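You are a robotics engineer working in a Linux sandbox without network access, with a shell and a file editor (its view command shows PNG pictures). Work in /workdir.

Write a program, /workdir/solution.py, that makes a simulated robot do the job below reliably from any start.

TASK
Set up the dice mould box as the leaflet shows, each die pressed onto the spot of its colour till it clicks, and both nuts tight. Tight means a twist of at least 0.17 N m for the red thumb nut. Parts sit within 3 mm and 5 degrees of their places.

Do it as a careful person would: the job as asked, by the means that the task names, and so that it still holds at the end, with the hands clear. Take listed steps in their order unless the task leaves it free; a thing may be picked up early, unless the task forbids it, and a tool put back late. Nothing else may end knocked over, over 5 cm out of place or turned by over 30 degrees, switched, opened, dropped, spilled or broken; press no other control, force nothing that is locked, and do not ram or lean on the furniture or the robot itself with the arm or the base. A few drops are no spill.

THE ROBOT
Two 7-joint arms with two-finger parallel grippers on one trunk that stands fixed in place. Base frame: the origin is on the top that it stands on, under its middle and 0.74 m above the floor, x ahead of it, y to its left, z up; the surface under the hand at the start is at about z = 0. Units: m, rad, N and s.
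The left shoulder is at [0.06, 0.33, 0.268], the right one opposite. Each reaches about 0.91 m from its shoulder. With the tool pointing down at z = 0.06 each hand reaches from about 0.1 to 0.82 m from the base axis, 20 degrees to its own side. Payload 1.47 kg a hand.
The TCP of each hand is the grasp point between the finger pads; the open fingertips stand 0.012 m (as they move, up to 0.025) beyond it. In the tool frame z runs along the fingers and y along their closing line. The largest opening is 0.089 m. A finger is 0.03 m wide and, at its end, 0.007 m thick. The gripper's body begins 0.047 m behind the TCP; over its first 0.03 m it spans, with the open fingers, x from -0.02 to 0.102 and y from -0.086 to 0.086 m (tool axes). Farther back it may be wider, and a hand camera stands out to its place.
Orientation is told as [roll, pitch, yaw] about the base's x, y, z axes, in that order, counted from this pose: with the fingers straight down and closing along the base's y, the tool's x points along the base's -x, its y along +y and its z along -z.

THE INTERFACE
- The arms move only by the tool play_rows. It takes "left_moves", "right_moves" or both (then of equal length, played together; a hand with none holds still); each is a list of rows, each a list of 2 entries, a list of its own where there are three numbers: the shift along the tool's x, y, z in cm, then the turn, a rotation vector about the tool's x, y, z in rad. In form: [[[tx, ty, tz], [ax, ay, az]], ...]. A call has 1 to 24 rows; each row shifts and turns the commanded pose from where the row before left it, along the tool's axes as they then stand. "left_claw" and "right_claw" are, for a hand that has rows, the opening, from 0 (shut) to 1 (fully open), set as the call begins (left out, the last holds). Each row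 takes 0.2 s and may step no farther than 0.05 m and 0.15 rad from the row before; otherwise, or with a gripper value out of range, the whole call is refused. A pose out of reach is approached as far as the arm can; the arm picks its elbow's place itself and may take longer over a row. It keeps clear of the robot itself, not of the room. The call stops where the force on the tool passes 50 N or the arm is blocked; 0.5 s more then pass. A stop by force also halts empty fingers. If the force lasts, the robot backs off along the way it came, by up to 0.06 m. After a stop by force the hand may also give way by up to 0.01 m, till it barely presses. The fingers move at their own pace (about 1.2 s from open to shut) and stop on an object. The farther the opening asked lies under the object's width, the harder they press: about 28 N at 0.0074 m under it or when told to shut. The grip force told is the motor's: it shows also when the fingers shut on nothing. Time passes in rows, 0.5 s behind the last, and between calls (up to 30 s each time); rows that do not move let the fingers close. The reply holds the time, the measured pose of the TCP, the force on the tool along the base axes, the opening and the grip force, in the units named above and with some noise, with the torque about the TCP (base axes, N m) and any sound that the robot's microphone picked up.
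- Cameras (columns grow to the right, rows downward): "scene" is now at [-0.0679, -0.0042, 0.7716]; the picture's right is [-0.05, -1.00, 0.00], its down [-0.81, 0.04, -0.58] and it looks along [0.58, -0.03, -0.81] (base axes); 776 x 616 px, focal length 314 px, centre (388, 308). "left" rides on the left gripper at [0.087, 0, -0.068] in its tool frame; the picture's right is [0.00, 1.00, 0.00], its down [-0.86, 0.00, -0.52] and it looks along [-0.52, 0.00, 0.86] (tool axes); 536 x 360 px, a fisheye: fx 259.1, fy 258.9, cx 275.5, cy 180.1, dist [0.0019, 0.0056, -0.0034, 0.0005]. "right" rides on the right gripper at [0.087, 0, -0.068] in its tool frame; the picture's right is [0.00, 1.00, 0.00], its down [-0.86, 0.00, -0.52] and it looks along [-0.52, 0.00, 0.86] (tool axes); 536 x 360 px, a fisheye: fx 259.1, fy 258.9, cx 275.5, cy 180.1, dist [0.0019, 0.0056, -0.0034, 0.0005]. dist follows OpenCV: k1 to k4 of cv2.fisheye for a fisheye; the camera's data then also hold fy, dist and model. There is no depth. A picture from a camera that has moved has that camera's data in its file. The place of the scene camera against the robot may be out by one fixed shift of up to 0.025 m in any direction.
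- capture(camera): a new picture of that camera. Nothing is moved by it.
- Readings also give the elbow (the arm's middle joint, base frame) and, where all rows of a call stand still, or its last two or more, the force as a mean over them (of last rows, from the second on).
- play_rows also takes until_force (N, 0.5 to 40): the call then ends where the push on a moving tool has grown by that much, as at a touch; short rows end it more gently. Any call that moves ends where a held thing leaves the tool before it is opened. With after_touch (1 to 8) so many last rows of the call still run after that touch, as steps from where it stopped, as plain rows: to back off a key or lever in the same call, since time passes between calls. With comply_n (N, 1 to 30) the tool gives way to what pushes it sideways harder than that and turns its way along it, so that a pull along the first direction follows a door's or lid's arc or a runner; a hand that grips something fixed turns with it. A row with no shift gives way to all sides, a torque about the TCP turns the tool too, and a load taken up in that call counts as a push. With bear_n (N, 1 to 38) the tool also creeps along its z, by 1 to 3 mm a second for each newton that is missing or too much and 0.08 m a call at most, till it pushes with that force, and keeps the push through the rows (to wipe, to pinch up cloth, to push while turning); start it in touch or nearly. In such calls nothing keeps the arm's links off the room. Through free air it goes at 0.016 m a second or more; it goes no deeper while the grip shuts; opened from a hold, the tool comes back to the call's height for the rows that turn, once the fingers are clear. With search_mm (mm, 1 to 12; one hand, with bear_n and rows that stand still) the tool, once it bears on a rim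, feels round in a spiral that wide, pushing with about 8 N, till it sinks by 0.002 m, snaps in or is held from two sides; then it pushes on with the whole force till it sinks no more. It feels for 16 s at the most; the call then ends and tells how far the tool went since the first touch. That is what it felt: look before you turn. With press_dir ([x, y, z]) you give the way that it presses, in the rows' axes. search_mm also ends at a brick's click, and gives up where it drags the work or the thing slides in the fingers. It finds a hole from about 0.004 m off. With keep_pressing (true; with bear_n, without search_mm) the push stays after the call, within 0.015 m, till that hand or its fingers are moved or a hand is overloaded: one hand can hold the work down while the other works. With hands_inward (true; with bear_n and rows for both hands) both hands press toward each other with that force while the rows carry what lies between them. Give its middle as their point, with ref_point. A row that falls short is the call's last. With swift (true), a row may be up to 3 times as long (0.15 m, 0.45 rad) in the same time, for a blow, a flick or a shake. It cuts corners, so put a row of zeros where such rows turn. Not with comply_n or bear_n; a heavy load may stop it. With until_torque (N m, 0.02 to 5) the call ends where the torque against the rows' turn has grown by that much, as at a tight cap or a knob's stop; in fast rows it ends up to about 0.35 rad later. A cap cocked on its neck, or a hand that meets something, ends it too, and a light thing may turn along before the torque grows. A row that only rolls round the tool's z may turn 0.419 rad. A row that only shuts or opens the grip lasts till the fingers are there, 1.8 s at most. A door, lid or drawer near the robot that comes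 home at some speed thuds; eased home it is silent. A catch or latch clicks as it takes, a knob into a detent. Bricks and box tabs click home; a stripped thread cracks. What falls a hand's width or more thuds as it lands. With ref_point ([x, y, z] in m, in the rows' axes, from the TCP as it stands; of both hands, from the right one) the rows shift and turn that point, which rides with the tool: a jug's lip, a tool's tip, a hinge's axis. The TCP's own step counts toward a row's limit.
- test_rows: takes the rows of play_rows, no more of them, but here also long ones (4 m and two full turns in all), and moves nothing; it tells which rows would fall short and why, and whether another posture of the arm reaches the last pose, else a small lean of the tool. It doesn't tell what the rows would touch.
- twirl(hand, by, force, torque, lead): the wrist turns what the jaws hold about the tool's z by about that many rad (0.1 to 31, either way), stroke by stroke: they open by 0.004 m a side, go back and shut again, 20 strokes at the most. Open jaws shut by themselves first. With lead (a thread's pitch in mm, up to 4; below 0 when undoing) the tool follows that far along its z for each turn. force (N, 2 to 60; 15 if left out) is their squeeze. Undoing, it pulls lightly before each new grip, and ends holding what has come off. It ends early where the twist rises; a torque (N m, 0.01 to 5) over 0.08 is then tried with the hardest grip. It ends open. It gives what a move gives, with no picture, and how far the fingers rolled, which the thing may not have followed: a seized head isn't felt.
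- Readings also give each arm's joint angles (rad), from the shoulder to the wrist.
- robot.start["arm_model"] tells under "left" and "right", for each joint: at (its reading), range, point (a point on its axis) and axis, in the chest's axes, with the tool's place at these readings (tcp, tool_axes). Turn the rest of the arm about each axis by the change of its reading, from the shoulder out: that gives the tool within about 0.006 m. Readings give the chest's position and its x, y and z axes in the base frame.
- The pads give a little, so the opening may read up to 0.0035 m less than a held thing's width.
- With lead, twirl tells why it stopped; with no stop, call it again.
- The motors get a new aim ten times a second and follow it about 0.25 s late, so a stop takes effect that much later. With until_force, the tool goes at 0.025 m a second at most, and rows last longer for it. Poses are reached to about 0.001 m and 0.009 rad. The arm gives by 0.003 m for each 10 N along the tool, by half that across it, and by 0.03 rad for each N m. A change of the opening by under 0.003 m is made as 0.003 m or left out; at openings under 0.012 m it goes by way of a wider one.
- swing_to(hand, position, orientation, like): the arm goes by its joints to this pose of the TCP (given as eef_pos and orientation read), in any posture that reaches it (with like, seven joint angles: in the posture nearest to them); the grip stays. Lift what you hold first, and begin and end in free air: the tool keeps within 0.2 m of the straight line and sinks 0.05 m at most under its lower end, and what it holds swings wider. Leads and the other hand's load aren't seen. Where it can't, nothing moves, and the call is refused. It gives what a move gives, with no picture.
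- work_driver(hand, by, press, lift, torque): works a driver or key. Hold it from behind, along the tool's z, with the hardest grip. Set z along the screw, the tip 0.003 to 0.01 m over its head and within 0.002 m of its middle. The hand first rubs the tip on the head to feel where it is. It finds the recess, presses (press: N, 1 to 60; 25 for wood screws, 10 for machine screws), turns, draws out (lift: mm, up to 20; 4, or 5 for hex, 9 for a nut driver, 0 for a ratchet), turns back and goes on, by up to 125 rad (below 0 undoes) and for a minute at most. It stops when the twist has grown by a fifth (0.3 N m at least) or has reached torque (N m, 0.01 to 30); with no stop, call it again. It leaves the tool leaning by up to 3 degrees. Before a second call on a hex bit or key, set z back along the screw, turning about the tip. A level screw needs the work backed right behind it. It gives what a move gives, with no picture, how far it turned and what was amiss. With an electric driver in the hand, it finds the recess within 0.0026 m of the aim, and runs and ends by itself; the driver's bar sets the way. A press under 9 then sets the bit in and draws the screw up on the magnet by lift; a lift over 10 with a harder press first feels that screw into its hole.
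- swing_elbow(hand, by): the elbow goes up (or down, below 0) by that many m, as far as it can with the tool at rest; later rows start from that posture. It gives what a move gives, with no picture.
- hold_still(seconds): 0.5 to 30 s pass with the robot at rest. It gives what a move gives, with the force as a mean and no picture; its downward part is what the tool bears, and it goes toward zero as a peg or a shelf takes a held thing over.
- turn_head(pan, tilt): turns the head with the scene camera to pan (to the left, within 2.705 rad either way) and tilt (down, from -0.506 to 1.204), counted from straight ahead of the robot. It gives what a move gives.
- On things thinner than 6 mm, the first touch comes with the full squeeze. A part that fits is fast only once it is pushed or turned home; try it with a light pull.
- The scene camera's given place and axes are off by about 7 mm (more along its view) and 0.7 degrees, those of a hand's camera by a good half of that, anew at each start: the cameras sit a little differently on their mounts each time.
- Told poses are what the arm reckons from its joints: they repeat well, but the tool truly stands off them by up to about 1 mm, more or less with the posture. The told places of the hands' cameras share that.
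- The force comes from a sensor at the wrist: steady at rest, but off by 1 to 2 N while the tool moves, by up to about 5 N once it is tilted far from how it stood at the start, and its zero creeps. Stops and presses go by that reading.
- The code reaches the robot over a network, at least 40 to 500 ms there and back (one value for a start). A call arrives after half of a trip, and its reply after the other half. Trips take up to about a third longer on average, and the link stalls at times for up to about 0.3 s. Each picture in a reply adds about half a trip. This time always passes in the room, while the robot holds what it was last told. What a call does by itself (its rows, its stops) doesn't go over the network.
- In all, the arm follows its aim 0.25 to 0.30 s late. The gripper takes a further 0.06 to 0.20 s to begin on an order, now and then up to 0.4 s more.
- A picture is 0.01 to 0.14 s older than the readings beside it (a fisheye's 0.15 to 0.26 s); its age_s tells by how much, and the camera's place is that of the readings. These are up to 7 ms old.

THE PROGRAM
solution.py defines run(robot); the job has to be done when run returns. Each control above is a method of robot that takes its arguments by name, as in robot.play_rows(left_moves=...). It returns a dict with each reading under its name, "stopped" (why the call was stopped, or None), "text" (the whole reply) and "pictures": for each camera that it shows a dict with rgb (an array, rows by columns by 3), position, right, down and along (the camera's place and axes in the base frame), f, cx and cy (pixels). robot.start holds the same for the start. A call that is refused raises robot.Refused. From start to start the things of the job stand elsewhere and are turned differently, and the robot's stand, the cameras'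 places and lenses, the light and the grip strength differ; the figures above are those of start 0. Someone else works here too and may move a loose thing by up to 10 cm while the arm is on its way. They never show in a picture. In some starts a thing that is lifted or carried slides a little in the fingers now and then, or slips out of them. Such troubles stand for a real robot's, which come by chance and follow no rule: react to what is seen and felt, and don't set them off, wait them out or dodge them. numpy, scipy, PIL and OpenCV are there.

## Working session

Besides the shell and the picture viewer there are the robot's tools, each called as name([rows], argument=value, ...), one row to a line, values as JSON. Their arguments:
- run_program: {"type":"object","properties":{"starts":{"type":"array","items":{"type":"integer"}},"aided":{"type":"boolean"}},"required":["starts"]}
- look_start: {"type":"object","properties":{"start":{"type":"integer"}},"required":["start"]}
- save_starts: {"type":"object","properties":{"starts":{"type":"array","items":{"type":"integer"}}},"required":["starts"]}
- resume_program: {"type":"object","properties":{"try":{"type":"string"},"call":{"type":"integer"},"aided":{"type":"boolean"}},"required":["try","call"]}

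Start 0 reads:
time_s: 0.0
left_eef_pos: [0.4295, 0.1728, 0.2658]
left_orientation: [0.002, -0.001, 0.0]
left_wrist_force: [0.0, 0.0, 0.0]
left_ft_torque: [0.0, 0.0, 0.0]
left_grip_width: 0.0889
left_gripper_force: 0.0
left_joint angles: [1.407, -0.414, -0.869, 2.182, -0.332, 1.253, -2.452]
left_elbow: [0.0851, 0.422, 0.5499]
right_eef_pos: [0.5497, -0.3302, 0.266]
right_orientation: [0.0, 0.0, -0.002]
right_wrist_force: [0.0, 0.0, 0.0]
right_ft_torque: [0.0, 0.0, 0.0]
right_grip_width: 0.0889
right_gripper_force: 0.0
right_joint angles: [1.831, -0.731, -1.436, 1.831, -0.728, 1.466, -2.608]
right_elbow: [0.159, -0.5011, 0.491]
chest position: [0.0001, -0.0001, 0.2679]
chest axes: [[1.0, 0.0, 0.0], [0.0, 1.0, 0.0], [0.0, 0.0, 1.0]]
head pan, tilt: [-0.045, 0.946]
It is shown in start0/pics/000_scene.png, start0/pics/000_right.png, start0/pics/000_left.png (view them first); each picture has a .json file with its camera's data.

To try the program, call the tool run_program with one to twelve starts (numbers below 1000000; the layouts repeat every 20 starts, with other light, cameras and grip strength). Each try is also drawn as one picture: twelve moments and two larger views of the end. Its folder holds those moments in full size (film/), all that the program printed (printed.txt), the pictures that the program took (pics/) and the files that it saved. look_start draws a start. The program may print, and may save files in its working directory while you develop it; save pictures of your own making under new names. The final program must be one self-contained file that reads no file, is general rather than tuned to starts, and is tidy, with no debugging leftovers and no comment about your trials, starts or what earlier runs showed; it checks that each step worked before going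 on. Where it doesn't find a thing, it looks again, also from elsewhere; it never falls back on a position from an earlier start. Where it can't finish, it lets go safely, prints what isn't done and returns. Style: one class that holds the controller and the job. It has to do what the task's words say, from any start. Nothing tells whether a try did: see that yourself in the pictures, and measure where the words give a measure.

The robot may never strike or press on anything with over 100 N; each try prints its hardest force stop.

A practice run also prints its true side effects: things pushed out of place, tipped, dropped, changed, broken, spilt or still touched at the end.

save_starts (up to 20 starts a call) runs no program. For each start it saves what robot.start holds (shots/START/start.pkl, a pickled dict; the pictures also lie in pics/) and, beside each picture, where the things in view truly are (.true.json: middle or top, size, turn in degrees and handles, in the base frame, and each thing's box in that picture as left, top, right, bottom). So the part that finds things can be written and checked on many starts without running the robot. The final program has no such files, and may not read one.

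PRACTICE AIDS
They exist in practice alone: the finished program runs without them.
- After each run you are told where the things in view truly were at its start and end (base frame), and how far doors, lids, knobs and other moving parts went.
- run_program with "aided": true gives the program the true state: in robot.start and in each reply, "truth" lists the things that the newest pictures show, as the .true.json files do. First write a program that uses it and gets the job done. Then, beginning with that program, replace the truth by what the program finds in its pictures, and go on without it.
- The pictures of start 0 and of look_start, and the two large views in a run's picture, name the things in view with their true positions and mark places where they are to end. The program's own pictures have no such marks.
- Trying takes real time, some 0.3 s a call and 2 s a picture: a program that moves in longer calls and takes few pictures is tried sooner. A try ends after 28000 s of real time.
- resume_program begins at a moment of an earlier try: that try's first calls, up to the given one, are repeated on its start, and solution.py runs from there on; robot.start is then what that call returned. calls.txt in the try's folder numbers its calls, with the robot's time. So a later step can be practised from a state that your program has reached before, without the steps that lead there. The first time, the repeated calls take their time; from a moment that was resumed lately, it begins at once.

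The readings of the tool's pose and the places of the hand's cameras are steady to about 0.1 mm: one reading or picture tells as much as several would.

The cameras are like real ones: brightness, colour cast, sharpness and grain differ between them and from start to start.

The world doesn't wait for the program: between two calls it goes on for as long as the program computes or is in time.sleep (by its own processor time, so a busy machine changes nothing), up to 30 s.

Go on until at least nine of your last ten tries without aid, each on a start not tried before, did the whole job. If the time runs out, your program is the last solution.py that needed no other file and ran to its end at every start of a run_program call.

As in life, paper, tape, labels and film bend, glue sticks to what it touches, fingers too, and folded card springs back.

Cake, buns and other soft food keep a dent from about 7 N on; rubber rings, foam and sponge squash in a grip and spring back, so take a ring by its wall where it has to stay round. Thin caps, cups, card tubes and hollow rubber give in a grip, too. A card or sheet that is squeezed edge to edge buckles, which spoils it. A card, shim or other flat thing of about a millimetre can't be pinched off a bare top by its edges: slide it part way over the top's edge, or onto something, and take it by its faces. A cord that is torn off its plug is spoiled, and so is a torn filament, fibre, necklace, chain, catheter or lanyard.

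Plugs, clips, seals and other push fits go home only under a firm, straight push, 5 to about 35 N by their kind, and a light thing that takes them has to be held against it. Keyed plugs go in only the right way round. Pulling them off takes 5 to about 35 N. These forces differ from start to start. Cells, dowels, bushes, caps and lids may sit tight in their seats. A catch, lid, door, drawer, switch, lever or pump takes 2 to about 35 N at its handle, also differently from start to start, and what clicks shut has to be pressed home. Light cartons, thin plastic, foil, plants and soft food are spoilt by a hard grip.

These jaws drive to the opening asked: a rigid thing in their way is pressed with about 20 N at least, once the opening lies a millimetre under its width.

```bash
cd /workdir; ls -laR . | head -50; cat start0/pics/*.json
```

```text
.:
total 16
drwxr-xr-x  4 agent agent 4096 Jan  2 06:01 .
drwxr-xr-x 22 root  root  4096 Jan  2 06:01 ..
drwxr-xr-x  2 agent agent 4096 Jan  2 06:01 pics
drwxr-xr-x  3 agent agent 4096 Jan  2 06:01 start0

./pics:
total 8
drwxr-xr-x 2 agent agent 4096 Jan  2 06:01 .
drwxr-xr-x 4 agent agent 4096 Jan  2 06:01 ..

./start0:
total 12
drwxr-xr-x 3 agent agent 4096 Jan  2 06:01 .
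drwxr-xr-x 4 agent agent 4096 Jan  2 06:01 ..
drwxr-xr-x 2 agent agent 4096 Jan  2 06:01 pics

./start0/pics:
total 1376
drwxr-xr-x 2 agent agent   4096 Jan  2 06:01 .
drwxr-xr-x 3 agent agent   4096 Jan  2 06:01 ..
-rw-r--r-- 1 agent agent    272 Jan  1  1970 000_left.json
-rw-r--r-- 1 agent agent 317819 Jan  1  1970 000_left.png
-rw-r--r-- 1 agent agent    273 Jan  1  1970 000_right.json
-rw-r--r-- 1 agent agent 284194 Jan  1  1970 000_right.png
-rw-r--r-- 1 agent agent    198 Jan  1  1970 000_scene.json
-rw-r--r-- 1 agent agent 781163 Jan  1  1970 000_scene.png
{"position": [0.3439, 0.1721, 0.3323], "right": [-0.0001, 1.0, 0.0022], "down": [0.8564, -0.0011, 0.5163], "along": [0.5163, 0.0019, -0.8564], "f": 259.1, "cx": 275.5, "cy": 180.1, "fy": 258.9, "dist": [0.0019, 0.0056, -0.0034, 0.0005], "model": "fisheye", "age_s": 0.179}{"position": [0.4626, -0.3298, 0.3331], "right": [0.0014, 1.0, 0.0005], "down": [0.8569, -0.0015, 0.5155], "along": [0.5155, -0.0003, -0.8569], "f": 259.1, "cx": 275.5, "cy": 180.1, "fy": 258.9, "dist": [0.0019, 0.0056, -0.0034, 0.0005], "model": "fisheye", "age_s": 0.185}{"position": [-0.0679, -0.0042, 0.7716], "right": [-0.0457, -0.999, 0.0], "down": [-0.8106, 0.037, -0.5844], "along": [0.5838, -0.0267, -0.8115], "f": 314.0, "cx": 388.0, "cy": 308.0, "age_s": 0.04}
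```

View /workdir/start0/pics/000_scene.png

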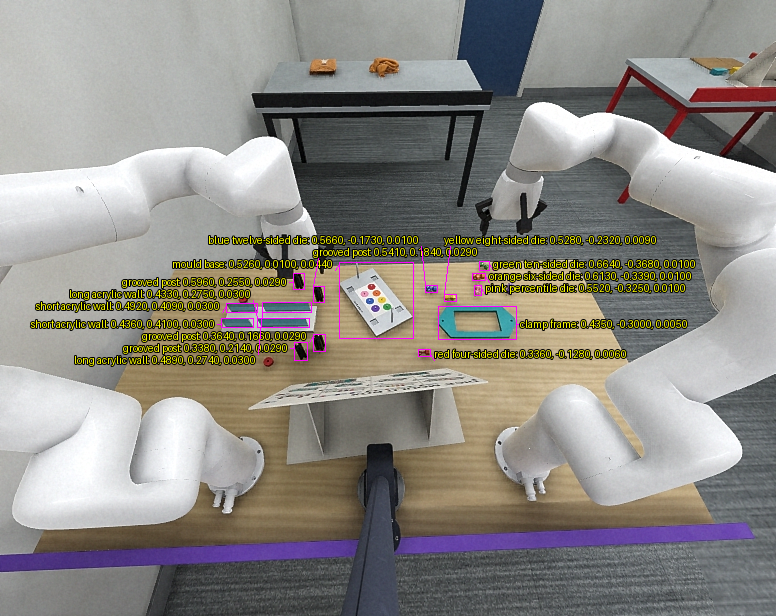

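View /workdir/start0/pics/000_right.png

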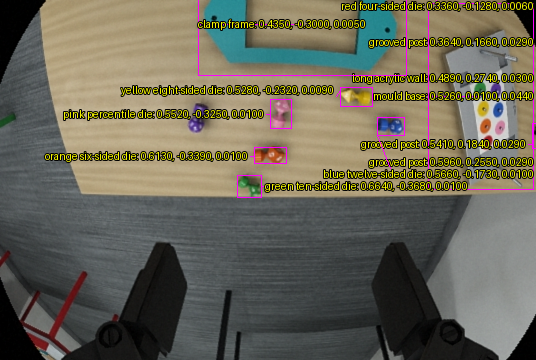

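View /workdir/start0/pics/000_left.png

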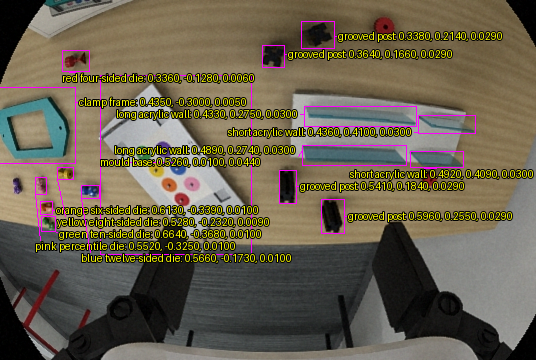

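save_starts(starts=[0,1,2,3,4,5,6,7,8,9,10,11,12,13,14,15,16,17,18,19])

```text
shots/0: start.pkl, pics/000_scene.true.json, pics/000_right.true.json, pics/000_left.true.json
shots/1: start.pkl, pics/000_scene.true.json, pics/000_right.true.json, pics/000_left.true.json
shots/2: start.pkl, pics/000_scene.true.json, pics/000_right.true.json, pics/000_left.true.json
shots/3: start.pkl, pics/000_scene.true.json, pics/000_right.true.json, pics/000_left.true.json
shots/4: start.pkl, pics/000_scene.true.json, pics/000_right.true.json, pics/000_left.true.json
shots/5: start.pkl, pics/000_scene.true.json, pics/000_right.true.json, pics/000_left.true.json
shots/6: start.pkl, pics/000_scene.true.json, pics/000_right.true.json, pics/000_left.true.json
shots/7: start.pkl, pics/000_scene.true.json, pics/000_right.true.json, pics/000_left.true.json
shots/8: start.pkl, pics/000_scene.true.json, pics/000_right.true.json, pics/000_left.true.json
shots/9: start.pkl, pics/000_scene.true.json, pics/000_right.true.json, pics/000_left.true.json
shots/10: start.pkl, pics/000_scene.true.json, pics/000_right.true.json, pics/000_left.true.json
shots/11: start.pkl, pics/000_scene.true.json, pics/000_right.true.json, pics/000_left.true.json
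shots/12: start.pkl, pics/000_scene.true.json, pics/000_right.true.json, pics/000_left.true.json
shots/13: start.pkl, pics/000_scene.true.json, pics/000_right.true.json, pics/000_left.true.json
shots/14: start.pkl, pics/000_scene.true.json, pics/000_right.true.json, pics/000_left.true.json
shots/15: start.pkl, pics/000_scene.true.json, pics/000_right.true.json, pics/000_left.true.json
shots/16: start.pkl, pics/000_scene.true.json, pics/000_right.true.json, pics/000_left.true.json
shots/17: start.pkl, pics/000_scene.true.json, pics/000_right.true.json, pics/000_left.true.json
shots/18: start.pkl, pics/000_scene.true.json, pics/000_right.true.json, pics/000_left.true.json
shots/19: start.pkl, pics/000_scene.true.json, pics/000_right.true.json, pics/000_left.true.json
```

look_start(start=1)

```text
time_s: 0.0
left_eef_pos: [0.4167, 0.2008, 0.2871]
left_orientation: [0.0, 0.0, 0.0]
left_wrist_force: [0.0, 0.0, 0.0]
left_ft_torque: [0.0, 0.0, 0.0]
left_grip_width: 0.0887
left_gripper_force: 0.0
left_joint angles: [0.668, -0.349, -0.278, 2.208, -0.098, 1.272, -2.705]
left_elbow: [0.0269, 0.3742, 0.5608]
right_eef_pos: [0.3709, -0.1265, 0.3324]
right_orientation: [0.0, 0.0, 0.0]
right_wrist_force: [0.0, 0.0, 0.0]
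right_ft_torque: [0.0, 0.0, 0.0]
right_grip_width: 0.0887
right_gripper_force: 0.1
right_joint angles: [1.077, -0.401, -0.401, 2.101, -0.155, 1.415, -2.412]
right_elbow: [0.0451, -0.4018, 0.557]
chest position: [0.0, 0.0, 0.268]
chest axes: [[1.0, 0.0004, 0.0], [-0.0004, 1.0, 0.0], [0.0, 0.0, 1.0]]
head pan, tilt: [-0.058, 0.962]
pictures: runs/002_start1/pics/000_scene.png, runs/002_start1/pics/000_right.png, runs/002_start1/pics/000_left.png
```

```bash
cd /workdir; ls -R shots/0; cat shots/0/pics/000_scene.true.json; echo; python3 -c "
import pickle
d=pickle.load(open('shots/0/start.pkl','rb'))
for k,v in d.items():
    if k=='pictures':
        for c,p in v.items(): print(c,{a:(b if a!='rgb' else b.shape) for a,b in p.items()})
    else: print(k,v)
"; nproc; free -g; python3 -V; pip list 2>/dev/null
```

```text
shots/0:
pics
start.pkl

shots/0/pics:
000_left.json
000_left.png
000_left.true.json
000_right.json
000_right.png
000_right.true.json
000_scene.json
000_scene.png
000_scene.true.json
{"time_s": 0.0, "things": [{"name": "mould base", "centre": [0.526, 0.01, 0.044], "size": [0.24, 0.13, 0.088], "yaw": -150.0, "tilt": 0, "foot_top_z": [0.0, 0.088], "box": [339, 262, 413, 338]}, {"name": "grooved post", "centre": [0.364, 0.166, 0.029], "size": [0.02, 0.02, 0.057], "yaw": 78.0, "tilt": 0, "foot_top_z": [0.0, 0.057], "box": [313, 334, 325, 351]}, {"name": "grooved post", "centre": [0.596, 0.255, 0.029], "size": [0.02, 0.02, 0.057], "yaw": -12.0, "tilt": 0, "foot_top_z": [0.0, 0.057], "box": [293, 273, 304, 289]}, {"name": "grooved post", "centre": [0.338, 0.214, 0.029], "size": [0.02, 0.02, 0.057], "yaw": 29.0, "tilt": 0, "foot_top_z": [0.0, 0.057], "box": [294, 342, 307, 360]}, {"name": "grooved post", "centre": [0.541, 0.184, 0.029], "size": [0.02, 0.02, 0.057],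 "yaw": -93.0, "tilt": 0, "foot_top_z": [0.0, 0.057], "box": [313, 286, 324, 302]}, {"name": "long acrylic wall", "centre": [0.433, 0.275, 0.03], "size": [0.138, 0.004, 0.05], "yaw": 89.0, "tilt": 0, "foot_top_z": [0.005, 0.055], "box": [257, 318, 309, 327]}, {"name": "long acrylic wall", "centre": [0.489, 0.274, 0.03], "size": [0.138, 0.004, 0.05], "yaw": 89.0, "tilt": 0, "foot_top_z": [0.005, 0.055], "box": [262, 302, 311, 312]}, {"name": "short acrylic wall", "centre": [0.436, 0.41, 0.03], "size": [0.078, 0.004, 0.05], "yaw": 89.0, "tilt": 0, "foot_top_z": [0.005, 0.055], "box": [221, 318, 253, 327]}, {"name": "short acrylic wall", "centre": [0.492, 0.409, 0.03], "size": [0.078, 0.004, 0.05], "yaw": 89.0, "tilt": 0, "foot_top_z": [0.005, 0.055], "box": [226, 303, 257, 312]}, {"name": "clamp frame", "centre": [0.435, -0.3, 0.005], "size": [0.232, 0.112, 0.01], "yaw": 88.0, "tilt": 0, "foot_top_z": [0.0, 0.01], "box": [438, 306, 516, 339]}, {"name": "red four-sided die", "centre": [0.336, -0.128, 0.006], "size": [0.02, 0.021, 0.031], "yaw": 6.0, "tilt": 98, "foot_top_z": [-0.01, 0.023], "box": [418, 349, 430, 356]}, {"name": "orange six-sided die", "centre": [0.613, -0.339, 0.01], "size": [0.025, 0.024, 0.042], "yaw": -174.0, "tilt": 86, "foot_top_z": [-0.005, 0.026], "box": [472, 273, 485, 280]}, {"name": "yellow eight-sided die", "centre": [0.528, -0.232, 0.009], "size": [0.023, 0.023, 0.039], "yaw": 177.0, "tilt": 91, "foot_top_z": [-0.007, 0.024], "box": [444, 294, 456, 301]}, {"name": "green ten-sided die", "centre": [0.664, -0.368, 0.01], "size": [0.022, 0.023, 0.037], "yaw": -130.0, "tilt": 86, "foot_top_z": [-0.002, 0.023], "box": [479, 261, 489, 270]}, {"name": "pink percentile die", "centre": [0.552, -0.325, 0.01], "size": [0.022, 0.023, 0.037], "yaw": -15.0,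 "tilt": 86, "foot_top_z": [-0.002, 0.023], "box": [474, 285, 481, 295]}, {"name": "blue twelve-sided die", "centre": [0.566, -0.173, 0.01], "size": [0.022, 0.021, 0.038], "yaw": 177.0, "tilt": 88, "foot_top_z": [-0.002, 0.021], "box": [425, 285, 437, 292]}]}
stopped None
text time_s: 0.0
left_eef_pos: [0.4295, 0.1728, 0.2658]
left_orientation: [0.002, -0.001, 0.0]
left_wrist_force: [0.0, 0.0, 0.0]
left_ft_torque: [0.0, 0.0, 0.0]
left_grip_width: 0.0889
left_gripper_force: 0.0
left_joint angles: [1.407, -0.414, -0.869, 2.182, -0.332, 1.253, -2.452]
left_elbow: [0.0851, 0.422, 0.5499]
right_eef_pos: [0.5497, -0.3302, 0.266]
right_orientation: [0.0, 0.0, -0.002]
right_wrist_force: [0.0, 0.0, 0.0]
right_ft_torque: [0.0, 0.0, 0.0]
right_grip_width: 0.0889
right_gripper_force: 0.0
right_joint angles: [1.831, -0.731, -1.436, 1.831, -0.728, 1.466, -2.608]
right_elbow: [0.159, -0.5011, 0.491]
chest position: [0.0001, -0.0001, 0.2679]
chest axes: [[1.0, 0.0, 0.0], [0.0, 1.0, 0.0], [0.0, 0.0, 1.0]]
head pan, tilt: [-0.045, 0.946]
time_s 0.0
left_eef_pos [0.4295, 0.1728, 0.2658]
left_orientation [0.002, -0.001, 0.0]
left_wrist_force [0.0, 0.0, 0.0]
left_ft_torque [0.0, 0.0, 0.0]
left_grip_width 0.0889
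left_gripper_force 0.0
left_joint angles [1.407, -0.414, -0.869, 2.182, -0.332, 1.253, -2.452]
left_elbow [0.0851, 0.422, 0.5499]
right_eef_pos [0.5497, -0.3302, 0.266]
right_orientation [0.0, 0.0, -0.002]
right_wrist_force [0.0, 0.0, 0.0]
right_ft_torque [0.0, 0.0, 0.0]
right_grip_width 0.0889
right_gripper_force 0.0
right_joint angles [1.831, -0.731, -1.436, 1.831, -0.728, 1.466, -2.608]
right_elbow [0.159, -0.5011, 0.491]
chest position [0.0001, -0.0001, 0.2679]
chest axes [[1.0, 0.0, 0.0], [0.0, 1.0, 0.0], [0.0, 0.0, 1.0]]
head pan, tilt [-0.045, 0.946]
scene {'position': array([-0.0679, -0.0042,  0.7716]), 'right': array([-0.0457, -0.999 ,  0.    ]), 'down': array([-0.8106,  0.037 , -0.5844]), 'along': array([ 0.5838, -0.0267, -0.8115]), 'f': 314.0, 'cx': 388.0, 'cy': 308.0, 'age_s': 0.04, 'rgb': (616, 776, 3)}
right {'position': array([ 0.4626, -0.3298,  0.3331]), 'right': array([1.4e-03, 1.0e+00, 5.0e-04]), 'down': array([ 0.8569, -0.0015,  0.5155]), 'along': array([ 5.155e-01, -3.000e-04, -8.569e-01]), 'f': 259.1, 'cx': 275.5, 'cy': 180.1, 'fy': 258.9, 'dist': array([ 0.0019,  0.0056, -0.0034,  0.0005]), 'model': 'fisheye', 'age_s': 0.185, 'rgb': (360, 536, 3)}
left {'position': array([0.3439, 0.1721, 0.3323]), 'right': array([-1.0e-04,  1.0e+00,  2.2e-03]), 'down': array([ 0.8564, -0.0011,  0.5163]), 'along': array([ 0.5163,  0.0019, -0.8564]), 'f': 259.1, 'cx': 275.5, 'cy': 180.1, 'fy': 258.9, 'dist': array([ 0.0019,  0.0056, -0.0034,  0.0005]), 'model': 'fisheye', 'age_s': 0.179, 'rgb': (360, 536, 3)}
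arm_model {'left': {'at': [1.40691, -0.41452, -0.8697, 2.18149, -0.33196, 1.25297, -2.45289], 'range': [[-3.05433, 3.05433], [-2.02458, 2.05949], [-3.05433, 3.05433], [-0.05236, 3.15905], [-3.05433, 3.05433], [-1.65806, 3.10669], [-3.05433, 3.05433]], 'point': [[0.06, 0.33, 0.0], [0.06, 0.33, 0.0], [0.0408, 0.4464, 0.2682], [0.0854, 0.4224, 0.2819], [0.3705, 0.2207, 0.2446], [0.3705, 0.2207, 0.2446], [0.4293, 0.1726, 0.1477]], 'axis': [[0.0, 0.0, -1.0], [0.9866, 0.1631, 0.0], [0.0657, -0.3973, -0.9153], [0.5223, 0.7953, -0.3077], [-0.7342, 0.6029, 0.3121], [0.6351, 0.7724, 0.002], [-0.0015, -0.0013, 1.0]], 'slides': [False, False, False, False, False, False, False], 'tcp': [0.4296, 0.1728, -0.0021], 'tool_axes': [[-1.0, -0.0006, -0.0015], [-0.0006, 1.0, 0.0013], [0.0015, 0.0013, -1.0]]}, 'right': {'at': [1.8312, -0.73147, -1.43571, 1.83015, -0.72867, 1.46625, -2.60717], 'range': [[-3.05433, 3.05433], [-2.02458, 2.05949], [-3.05433, 3.05433], [-0.05236, 3.15905], [-3.05433, 3.05433], [-1.65806, 3.10669], [-3.05433, 3.05433]], 'point': [[0.06, -0.33, 0.0], [0.06, -0.33, 0.0], [0.1104, -0.5191, 0.2181], [0.1593, -0.5007, 0.2228], [0.484, -0.3688, 0.2448], [0.484, -0.3688, 0.2448], [0.5495, -0.3302, 0.1478]], 'axis': [[0.0, 0.0, 1.0], [-0.9663, -0.2574, 0.0], [0.1719, -0.6455, 0.7442], [-0.32, 0.6778, 0.6619], [0.8564, 0.5057, -0.1038], [-0.5085, 0.8611, -0.0004], [0.0008, -0.0001, -1.0]], 'slides': [False, False, False, False, False, False, False], 'tcp': [0.5496, -0.3302, -0.002], 'tool_axes': [[-1.0, 0.001, -0.0008], [0.001, 1.0, -0.0001], [0.0008, -0.0001, -1.0]]}}
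2
               total        used        free      shared  buff/cache   available
Mem:               3           0           3           0           0           3
Swap:              0           0           0
Python 3.13.15
```

View /workdir/runs/002_start1/pics/000_scene.png

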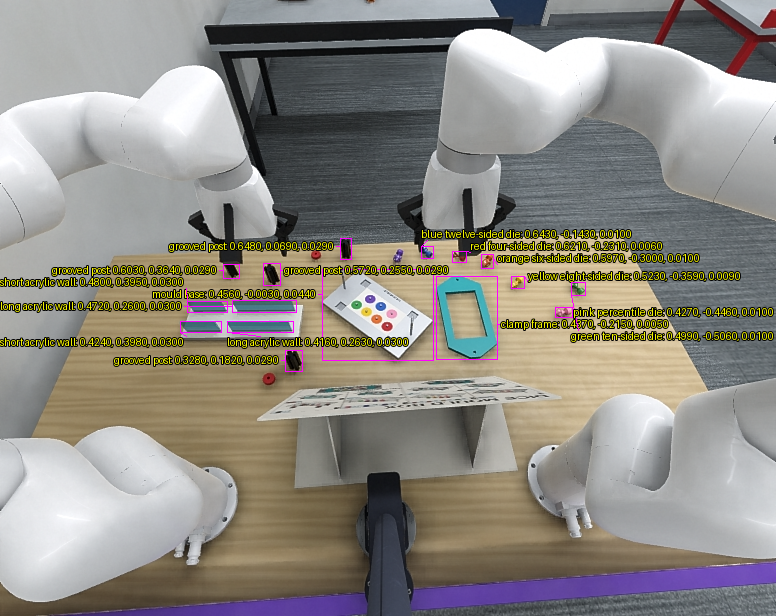

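```bash
cd /workdir; mkdir -p tmp; cat > tmp/mont.py <<'E'
import pickle, numpy as np, cv2
for g in range(0,20,10):
    ims=[]
    for s in range(g,g+10):
        d=pickle.load(open(f'shots/{s}/start.pkl','rb'))
        im=d['pictures']['scene']['rgb'][200:480,88:688].copy()
        im=cv2.resize(im,None,fx=1.4,fy=1.4,interpolation=cv2.INTER_CUBIC)
        cv2.putText(im,str(s),(5,25),0,1,(255,0,0),2)
        ims.append(im)
    m=np.vstack([np.hstack(ims[i:i+2]) for i in range(0,10,2)])
    cv2.imwrite(f'tmp/m{g}.png',m[...,::-1])
E
python3 tmp/mont.py; python3 -c "
import cv2,scipy,numpy;print(cv2.__version__,scipy.__version__,numpy.__version__)
import json,glob
for s in range(20):
    T={}
    for f in glob.glob(f'shots/{s}/pics/*.true.json'):
        for t in json.load(open(f))['things']:
            T[(t['name'],tuple(t['centre']))]=t
    print('---',s)
    for k,t in sorted(T.items()): print('  ',t['name'],t['centre'],t['size'],t['yaw'],t['tilt'],t['foot_top_z'], {a:b for a,b in t.items() if a not in ('name','centre','size','yaw','tilt','foot_top_z','box')})
" | head -150
```

```text
4.12.0 1.16.1 2.3.5
--- 0
   blue twelve-sided die [0.566, -0.173, 0.01] [0.022, 0.021, 0.038] 177.0 88 [-0.002, 0.021] {}
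   clamp frame [0.435, -0.3, 0.005] [0.232, 0.112, 0.01] 88.0 0 [0.0, 0.01] {}
   green ten-sided die [0.664, -0.368, 0.01] [0.022, 0.023, 0.037] -130.0 86 [-0.002, 0.023] {}
   grooved post [0.338, 0.214, 0.029] [0.02, 0.02, 0.057] 29.0 0 [0.0, 0.057] {}
   grooved post [0.364, 0.166, 0.029] [0.02, 0.02, 0.057] 78.0 0 [0.0, 0.057] {}
   grooved post [0.541, 0.184, 0.029] [0.02, 0.02, 0.057] -93.0 0 [0.0, 0.057] {}
   grooved post [0.596, 0.255, 0.029] [0.02, 0.02, 0.057] -12.0 0 [0.0, 0.057] {}
   long acrylic wall [0.433, 0.275, 0.03] [0.138, 0.004, 0.05] 89.0 0 [0.005, 0.055] {}
   long acrylic wall [0.489, 0.274, 0.03] [0.138, 0.004, 0.05] 89.0 0 [0.005, 0.055] {}
   mould base [0.526, 0.01, 0.044] [0.24, 0.13, 0.088] -150.0 0 [0.0, 0.088] {}
   orange six-sided die [0.613, -0.339, 0.01] [0.025, 0.024, 0.042] -174.0 86 [-0.005, 0.026] {}
   pink percentile die [0.552, -0.325, 0.01] [0.022, 0.023, 0.037] -15.0 86 [-0.002, 0.023] {}
   red four-sided die [0.336, -0.128, 0.006] [0.02, 0.021, 0.031] 6.0 98 [-0.01, 0.023] {}
   short acrylic wall [0.436, 0.41, 0.03] [0.078, 0.004, 0.05] 89.0 0 [0.005, 0.055] {}
   short acrylic wall [0.492, 0.409, 0.03] [0.078, 0.004, 0.05] 89.0 0 [0.005, 0.055] {}
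   yellow eight-sided die [0.528, -0.232, 0.009] [0.023, 0.023, 0.039] 177.0 91 [-0.007, 0.024] {}
--- 1
   blue twelve-sided die [0.643, -0.143, 0.01] [0.022, 0.021, 0.038] 124.0 88 [-0.002, 0.021] {}
   clamp frame [0.437, -0.215, 0.005] [0.232, 0.112, 0.01] -179.0 0 [0.0, 0.01] {}
   green ten-sided die [0.499, -0.506, 0.01] [0.022, 0.023, 0.037] -154.0 86 [-0.002, 0.023] {}
   grooved post [0.328, 0.182, 0.029] [0.02, 0.02, 0.057] 74.0 0 [0.0, 0.057] {}
   grooved post [0.572, 0.255, 0.029] [0.02, 0.02, 0.057] 137.0 0 [0.0, 0.057] {}
   grooved post [0.603, 0.364, 0.029] [0.02, 0.02, 0.057] 127.0 0 [0.0, 0.057] {}
   grooved post [0.648, 0.069, 0.029] [0.02, 0.02, 0.057] 74.0 0 [0.0, 0.057] {}
   long acrylic wall [0.416, 0.263, 0.03] [0.138, 0.004, 0.05] 87.0 0 [0.005, 0.055] {}
   long acrylic wall [0.472, 0.26, 0.03] [0.138, 0.004, 0.05] 87.0 0 [0.005, 0.055] {}
   mould base [0.456, -0.003, 0.044] [0.24, 0.13, 0.088] 47.0 0 [0.0, 0.088] {}
   orange six-sided die [0.597, -0.3, 0.01] [0.025, 0.024, 0.042] -123.0 86 [-0.005, 0.026] {}
   pink percentile die [0.427, -0.446, 0.01] [0.022, 0.023, 0.037] -82.0 86 [-0.002, 0.023] {}
   red four-sided die [0.621, -0.231, 0.006] [0.02, 0.021, 0.031] -33.0 98 [-0.01, 0.023] {}
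   short acrylic wall [0.424, 0.398, 0.03] [0.078, 0.004, 0.05] 87.0 0 [0.005, 0.055] {}
   short acrylic wall [0.48, 0.395, 0.03] [0.078, 0.004, 0.05] 87.0 0 [0.005, 0.055] {}
   yellow eight-sided die [0.523, -0.359, 0.009] [0.023, 0.023, 0.039] 45.0 91 [-0.007, 0.024] {}
--- 2
   blue twelve-sided die [0.613, -0.299, 0.01] [0.022, 0.021, 0.038] -118.0 88 [-0.002, 0.021] {}
   clamp frame [0.415, -0.357, 0.005] [0.232, 0.112, 0.01] 88.0 0 [0.0, 0.01] {}
   green ten-sided die [0.628, 0.059, 0.01] [0.022, 0.023, 0.037] 57.0 86 [-0.002, 0.023] {}
   grooved post [0.328, 0.24, 0.029] [0.02, 0.02, 0.057] -8.0 0 [0.0, 0.057] {}
   grooved post [0.56, -0.264, 0.029] [0.02, 0.02, 0.057] -177.0 0 [0.0, 0.057] {}
   grooved post [0.601, 0.204, 0.029] [0.02, 0.02, 0.057] 7.0 0 [0.0, 0.057] {}
   grooved post [0.615, -0.003, 0.029] [0.02, 0.02, 0.057] 78.0 0 [0.0, 0.057] {}
   long acrylic wall [0.445, 0.194, 0.03] [0.138, 0.004, 0.05] 89.0 0 [0.005, 0.055] {}
   long acrylic wall [0.501, 0.193, 0.03] [0.138, 0.004, 0.05] 89.0 0 [0.005, 0.055] {}
   mould base [0.496, -0.063, 0.044] [0.24, 0.13, 0.088] 91.0 0 [0.0, 0.088] {}
   orange six-sided die [0.619, -0.527, 0.01] [0.025, 0.024, 0.042] 57.0 86 [-0.005, 0.026] {}
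   pink percentile die [0.513, -0.255, 0.01] [0.022, 0.023, 0.037] -54.0 86 [-0.002, 0.023] {}
   red four-sided die [0.571, -0.438, 0.006] [0.02, 0.021, 0.031] 96.0 98 [-0.01, 0.023] {}
   short acrylic wall [0.447, 0.329, 0.03] [0.078, 0.004, 0.05] 89.0 0 [0.005, 0.055] {}
   short acrylic wall [0.503, 0.328, 0.03] [0.078, 0.004, 0.05] 89.0 0 [0.005, 0.055] {}
   yellow eight-sided die [0.638, -0.12, 0.009] [0.023, 0.023, 0.039] -31.0 91 [-0.007, 0.024] {}
--- 3
   blue twelve-sided die [0.31, -0.286, 0.01] [0.022, 0.021, 0.038] -113.0 88 [-0.002, 0.021] {}
   clamp frame [0.512, -0.508, 0.005] [0.232, 0.112, 0.01] 95.0 0 [0.0, 0.01] {}
   green ten-sided die [0.342, -0.145, 0.01] [0.022, 0.023, 0.037] 75.0 86 [-0.002, 0.023] {}
   grooved post [0.364, -0.053, 0.029] [0.02, 0.02, 0.057] 11.0 0 [0.0, 0.057] {}
   grooved post [0.365, 0.032, 0.029] [0.02, 0.02, 0.057] -40.0 0 [0.0, 0.057] {}
   grooved post [0.569, 0.129, 0.029] [0.02, 0.02, 0.057] 178.0 0 [0.0, 0.057] {}
   grooved post [0.606, -0.006, 0.029] [0.02, 0.02, 0.057] 159.0 0 [0.0, 0.057] {}
   long acrylic wall [0.459, 0.151, 0.03] [0.138, 0.004, 0.05] 89.0 0 [0.005, 0.055] {}
   long acrylic wall [0.515, 0.15, 0.03] [0.138, 0.004, 0.05] 89.0 0 [0.005, 0.055] {}
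   mould base [0.486, -0.077, 0.044] [0.24, 0.13, 0.088] 85.0 0 [0.0, 0.088] {}
   orange six-sided die [0.599, -0.185, 0.01] [0.025, 0.024, 0.042] -90.0 86 [-0.005, 0.026] {}
   pink percentile die [0.467, -0.284, 0.01] [0.022, 0.023, 0.037] -59.0 86 [-0.002, 0.023] {}
   red four-sided die [0.642, -0.075, 0.006] [0.02, 0.021, 0.031] 56.0 98 [-0.01, 0.023] {}
   short acrylic wall [0.461, 0.286, 0.03] [0.078, 0.004, 0.05] 89.0 0 [0.005, 0.055] {}
   short acrylic wall [0.517, 0.285, 0.03] [0.078, 0.004, 0.05] 89.0 0 [0.005, 0.055] {}
   yellow eight-sided die [0.604, -0.275, 0.009] [0.023, 0.023, 0.039] 160.0 91 [-0.007, 0.024] {}
--- 4
   blue twelve-sided die [0.589, -0.228, 0.01] [0.022, 0.021, 0.038] -145.0 88 [-0.002, 0.021] {}
   clamp frame [0.327, -0.337, 0.005] [0.232, 0.112, 0.01] -162.0 0 [0.0, 0.01] {}
   green ten-sided die [0.669, -0.228, 0.01] [0.022, 0.023, 0.037] -85.0 86 [-0.002, 0.023] {}
   grooved post [0.443, 0.032, 0.029] [0.02, 0.02, 0.057] -2.0 0 [0.0, 0.057] {}
   grooved post [0.444, 0.185, 0.029] [0.02, 0.02, 0.057] -61.0 0 [0.0, 0.057] {}
   grooved post [0.479, 0.116, 0.029] [0.02, 0.02, 0.057] 5.0 0 [0.0, 0.057] {}
   grooved post [0.634, -0.004, 0.029] [0.02, 0.02, 0.057] -3.0 0 [0.0, 0.057] {}
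   long acrylic wall [0.574, 0.162, 0.03] [0.138, 0.004, 0.05] 95.0 0 [0.005, 0.055] {}
   long acrylic wall [0.63, 0.167, 0.03] [0.138, 0.004, 0.05] 95.0 0 [0.005, 0.055] {}
   mould base [0.443, -0.1, 0.044] [0.24, 0.13, 0.088] -166.0 0 [0.0, 0.088] {}
   orange six-sided die [0.614, -0.124, 0.01] [0.025, 0.024, 0.042] 139.0 86 [-0.005, 0.026] {}
   pink percentile die [0.577, -0.533, 0.01] [0.022, 0.023, 0.037] 132.0 86 [-0.002, 0.023] {}
   red four-sided die [0.628, -0.072, 0.006] [0.02, 0.021, 0.031] -58.0 98 [-0.01, 0.023] {}
   short acrylic wall [0.563, 0.297, 0.03] [0.078, 0.004, 0.05] 95.0 0 [0.005, 0.055] {}
   short acrylic wall [0.619, 0.301, 0.03] [0.078, 0.004, 0.05] 95.0 0 [0.005, 0.055] {}
   yellow eight-sided die [0.517, -0.297, 0.009] [0.023, 0.023, 0.039] 134.0 91 [-0.007, 0.024] {}
--- 5
   blue twelve-sided die [0.629, -0.436, 0.01] [0.022, 0.021, 0.038] -83.0 88 [-0.002, 0.021] {}
   clamp frame [0.326, -0.319, 0.005] [0.232, 0.112, 0.01] 11.0 0 [0.0, 0.01] {}
   green ten-sided die [0.633, -0.28, 0.01] [0.022, 0.023, 0.037] -176.0 86 [-0.002, 0.023] {}
   grooved post [0.358, 0.024, 0.029] [0.02, 0.02, 0.057] -33.0 0 [0.0, 0.057] {}
   grooved post [0.428, 0.169, 0.029] [0.02, 0.02, 0.057] -105.0 0 [0.0, 0.057] {}
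   grooved post [0.431, 0.348, 0.029] [0.02, 0.02, 0.057] -70.0 0 [0.0, 0.057] {}
   grooved post [0.63, 0.317, 0.029] [0.02, 0.02, 0.057] 59.0 0 [0.0, 0.057] {}
   long acrylic wall [0.515, 0.191, 0.03] [0.138, 0.004, 0.05] 90.0 0 [0.005, 0.055] {}
   long acrylic wall [0.571, 0.191, 0.03] [0.138, 0.004, 0.05] 90.0 0 [0.005, 0.055] {}
   mould base [0.528, -0.033, 0.044] [0.24, 0.13, 0.088] -15.0 0 [0.0, 0.088] {}
   orange six-sided die [0.53, -0.245, 0.01] [0.025, 0.024, 0.042] 35.0 86 [-0.005, 0.026] {}
   pink percentile die [0.495, -0.17, 0.01] [0.022, 0.023, 0.037] -95.0 86 [-0.002, 0.023] {}
   red four-sided die [0.421, -0.168, 0.006] [0.02, 0.021, 0.031] 4.0 98 [-0.01, 0.023] {}
   short acrylic wall [0.515, 0.326, 0.03] [0.078, 0.004, 0.05] 90.0 0 [0.005, 0.055] {}
   short acrylic wall [0.571, 0.326, 0.03] [0.078, 0.004, 0.05] 90.0 0 [0.005, 0.055] {}
   yellow eight-sided die [0.339, -0.118, 0.009] [0.023, 0.023, 0.039] -33.0 91 [-0.007, 0.024] {}
--- 6
   blue twelve-sided die [0.377, -0.125, 0.01] [0.022, 0.021, 0.038] 111.0 88 [-0.002, 0.021] {}
   clamp frame [0.427, -0.304, 0.005] [0.232, 0.112, 0.01] 91.0 0 [0.0, 0.01] {}
   green ten-sided die [0.579, -0.347, 0.01] [0.022, 0.023, 0.037] -31.0 86 [-0.002, 0.023] {}
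   grooved post [0.596, 0.15, 0.029] [0.02, 0.02, 0.057] 165.0 0 [0.0, 0.057] {}
   grooved post [0.598, 0.29, 0.029] [0.02, 0.02, 0.057] 176.0 0 [0.0, 0.057] {}
   grooved post [0.615, 0.089, 0.029] [0.02, 0.02, 0.057] -156.0 0 [0.0, 0.057] {}
   grooved post [0.652, 0.267, 0.029] [0.02, 0.02, 0.057] -140.0 0 [0.0, 0.057] {}
   long acrylic wall [0.459, 0.221, 0.03] [0.138, 0.004, 0.05] 86.0 0 [0.005, 0.055] {}
   long acrylic wall [0.515, 0.218, 0.03] [0.138, 0.004, 0.05] 86.0 0 [0.005, 0.055] {}
   mould base [0.499, -0.043, 0.044] [0.24, 0.13, 0.088] 90.0 0 [0.0, 0.088] {}
   orange six-sided die [0.627, -0.431, 0.01] [0.025, 0.024, 0.042] 8.0 86 [-0.005, 0.026] {}
   pink percentile die [0.543, -0.516, 0.01] [0.022, 0.023, 0.037] -8.0 86 [-0.002, 0.023] {}
   red four-sided die [0.599, -0.199, 0.006] [0.02, 0.021, 0.031] -137.0 98 [-0.01, 0.023] {}
   short acrylic wall [0.467, 0.356, 0.03] [0.078, 0.004, 0.05] 86.0 0 [0.005, 0.055] {}
   short acrylic wall [0.523, 0.352, 0.03] [0.078, 0.004, 0.05] 86.0 0 [0.005, 0.055] {}
   yellow eight-sided die [0.628, -0.254, 0.009] [0.023, 0.023, 0.039] 30.0 91 [-0.007, 0.024] {}
--- 7
   blue twelve-sided die [0.62, -0.091, 0.01] [0.022, 0.021, 0.038] 102.0 88 [-0.002, 0.021] {}
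   clamp frame [0.5, -0.386, 0.005] [0.232, 0.112, 0.01] -169.0 0 [0.0, 0.01] {}
   green ten-sided die [0.592, -0.172, 0.01] [0.022, 0.023, 0.037] 69.0 86 [-0.002, 0.023] {}
   grooved post [0.323, 0.156, 0.029] [0.02, 0.02, 0.057] -86.0 0 [0.0, 0.057] {}
   grooved post [0.345, 0.398, 0.029] [0.02, 0.02, 0.057] 124.0 0 [0.0, 0.057] {}
   grooved post [0.392, 0.276, 0.029] [0.02, 0.02, 0.057] -61.0 0 [0.0, 0.057] {}
   grooved post [0.629, 0.385, 0.029] [0.02, 0.02, 0.057] 26.0 0 [0.0, 0.057] {}
   long acrylic wall [0.473, 0.244, 0.03] [0.138, 0.004, 0.05] 95.0 0 [0.005, 0.055] {}
   long acrylic wall [0.529, 0.248, 0.03] [0.138, 0.004, 0.05] 95.0 0 [0.005, 0.055] {}
   mould base [0.48, 0.001, 0.044] [0.24, 0.13, 0.088] 95.0 0 [0.0, 0.088] {}
   orange six-sided die [0.333, -0.166, 0.01] [0.025, 0.024, 0.042] 34.0 86 [-0.005, 0.026] {}
   pink percentile die [0.617, -0.006, 0.01] [0.022, 0.023, 0.037] -75.0 86 [-0.002, 0.023] {}
   red four-sided die [0.419, -0.239, 0.006] [0.02, 0.021, 0.031] -17.0 98 [-0.01, 0.023] {}
   short acrylic wall [0.462, 0.378, 0.03] [0.078, 0.004, 0.05] 95.0 0 [0.005, 0.055] {}
   short acrylic wall [0.518, 0.383, 0.03] [0.078, 0.004, 0.05] 95.0 0 [0.005, 0.055] {}
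   yellow eight-sided die [0.479, -0.161, 0.009] [0.023, 0.023, 0.039] 82.0 91 [-0.007, 0.024] {}
--- 8
   blue twelve-sided die [0.608, -0.005, 0.01] [0.022, 0.021, 0.038] 153.0 88 [-0.002, 0.021] {}
   clamp frame [0.404, -0.22, 0.005] [0.232, 0.112, 0.01] 102.0 0 [0.0, 0.01] {}
   green ten-sided die [0.574, -0.128, 0.01] [0.022, 0.023, 0.037] -3.0 86 [-0.002, 0.023] {}
   grooved post [0.261, 0.4, 0.029] [0.02, 0.02, 0.057] -171.0 0 [0.0, 0.057] {}
   grooved post [0.355, 0.185, 0.029] [0.02, 0.02, 0.057] -159.0 0 [0.0, 0.057] {}
   grooved post [0.6, 0.56, 0.029] [0.02, 0.02, 0.057] -173.0 0 [0.0, 0.057] {}
   grooved post [0.646, 0.492, 0.029] [0.02, 0.02, 0.057] -59.0 0 [0.0, 0.057] {}
   long acrylic wall [0.45, 0.323, 0.03] [0.138, 0.004, 0.05] 109.0 0 [0.005, 0.055] {}
   long acrylic wall [0.503, 0.342, 0.03] [0.138, 0.004, 0.05] 109.0 0 [0.005, 0.055] {}
   mould base [0.438, 0.021, 0.044] [0.24, 0.13, 0.088] 176.0 0 [0.0, 0.088] {}
   orange six-sided die [0.516, 0.134, 0.01] [0.025, 0.024, 0.042] -91.0 86 [-0.005, 0.026] {}
   pink percentile die [0.652, -0.172, 0.01] [0.022, 0.023, 0.037] -89.0 86 [-0.002, 0.023] {}Traceback (most recent call last):
  File "<string>", line 10, in <module>
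    for k,t in sorted(T.items()): print('  ',t['name'],t['centre'],t['size'],t['yaw'],t['tilt'],t['foot_top_z'], {a:b for a,b in t.items() if a not in ('name','centre','size','yaw','tilt','foot_top_z','box')})
                                  ~~~~~^^^^^^^^^^^^^^^^^^^^^^^^^^^^^^^^^^^^^^^^^^^^^^^^^^^^^^^^^^^^^^^^^^^^^^^^^^^^^^^^^^^^^^^^^^^^^^^^^^^^^^^^^^^^^^^^^^^^^^^^^^^^^^^^^^^^^^^^^^^^^^^^^^^^^^^^^^^^^^^^^^^^^^^^^^
BrokenPipeError: [Errno 32] Broken pipe
```

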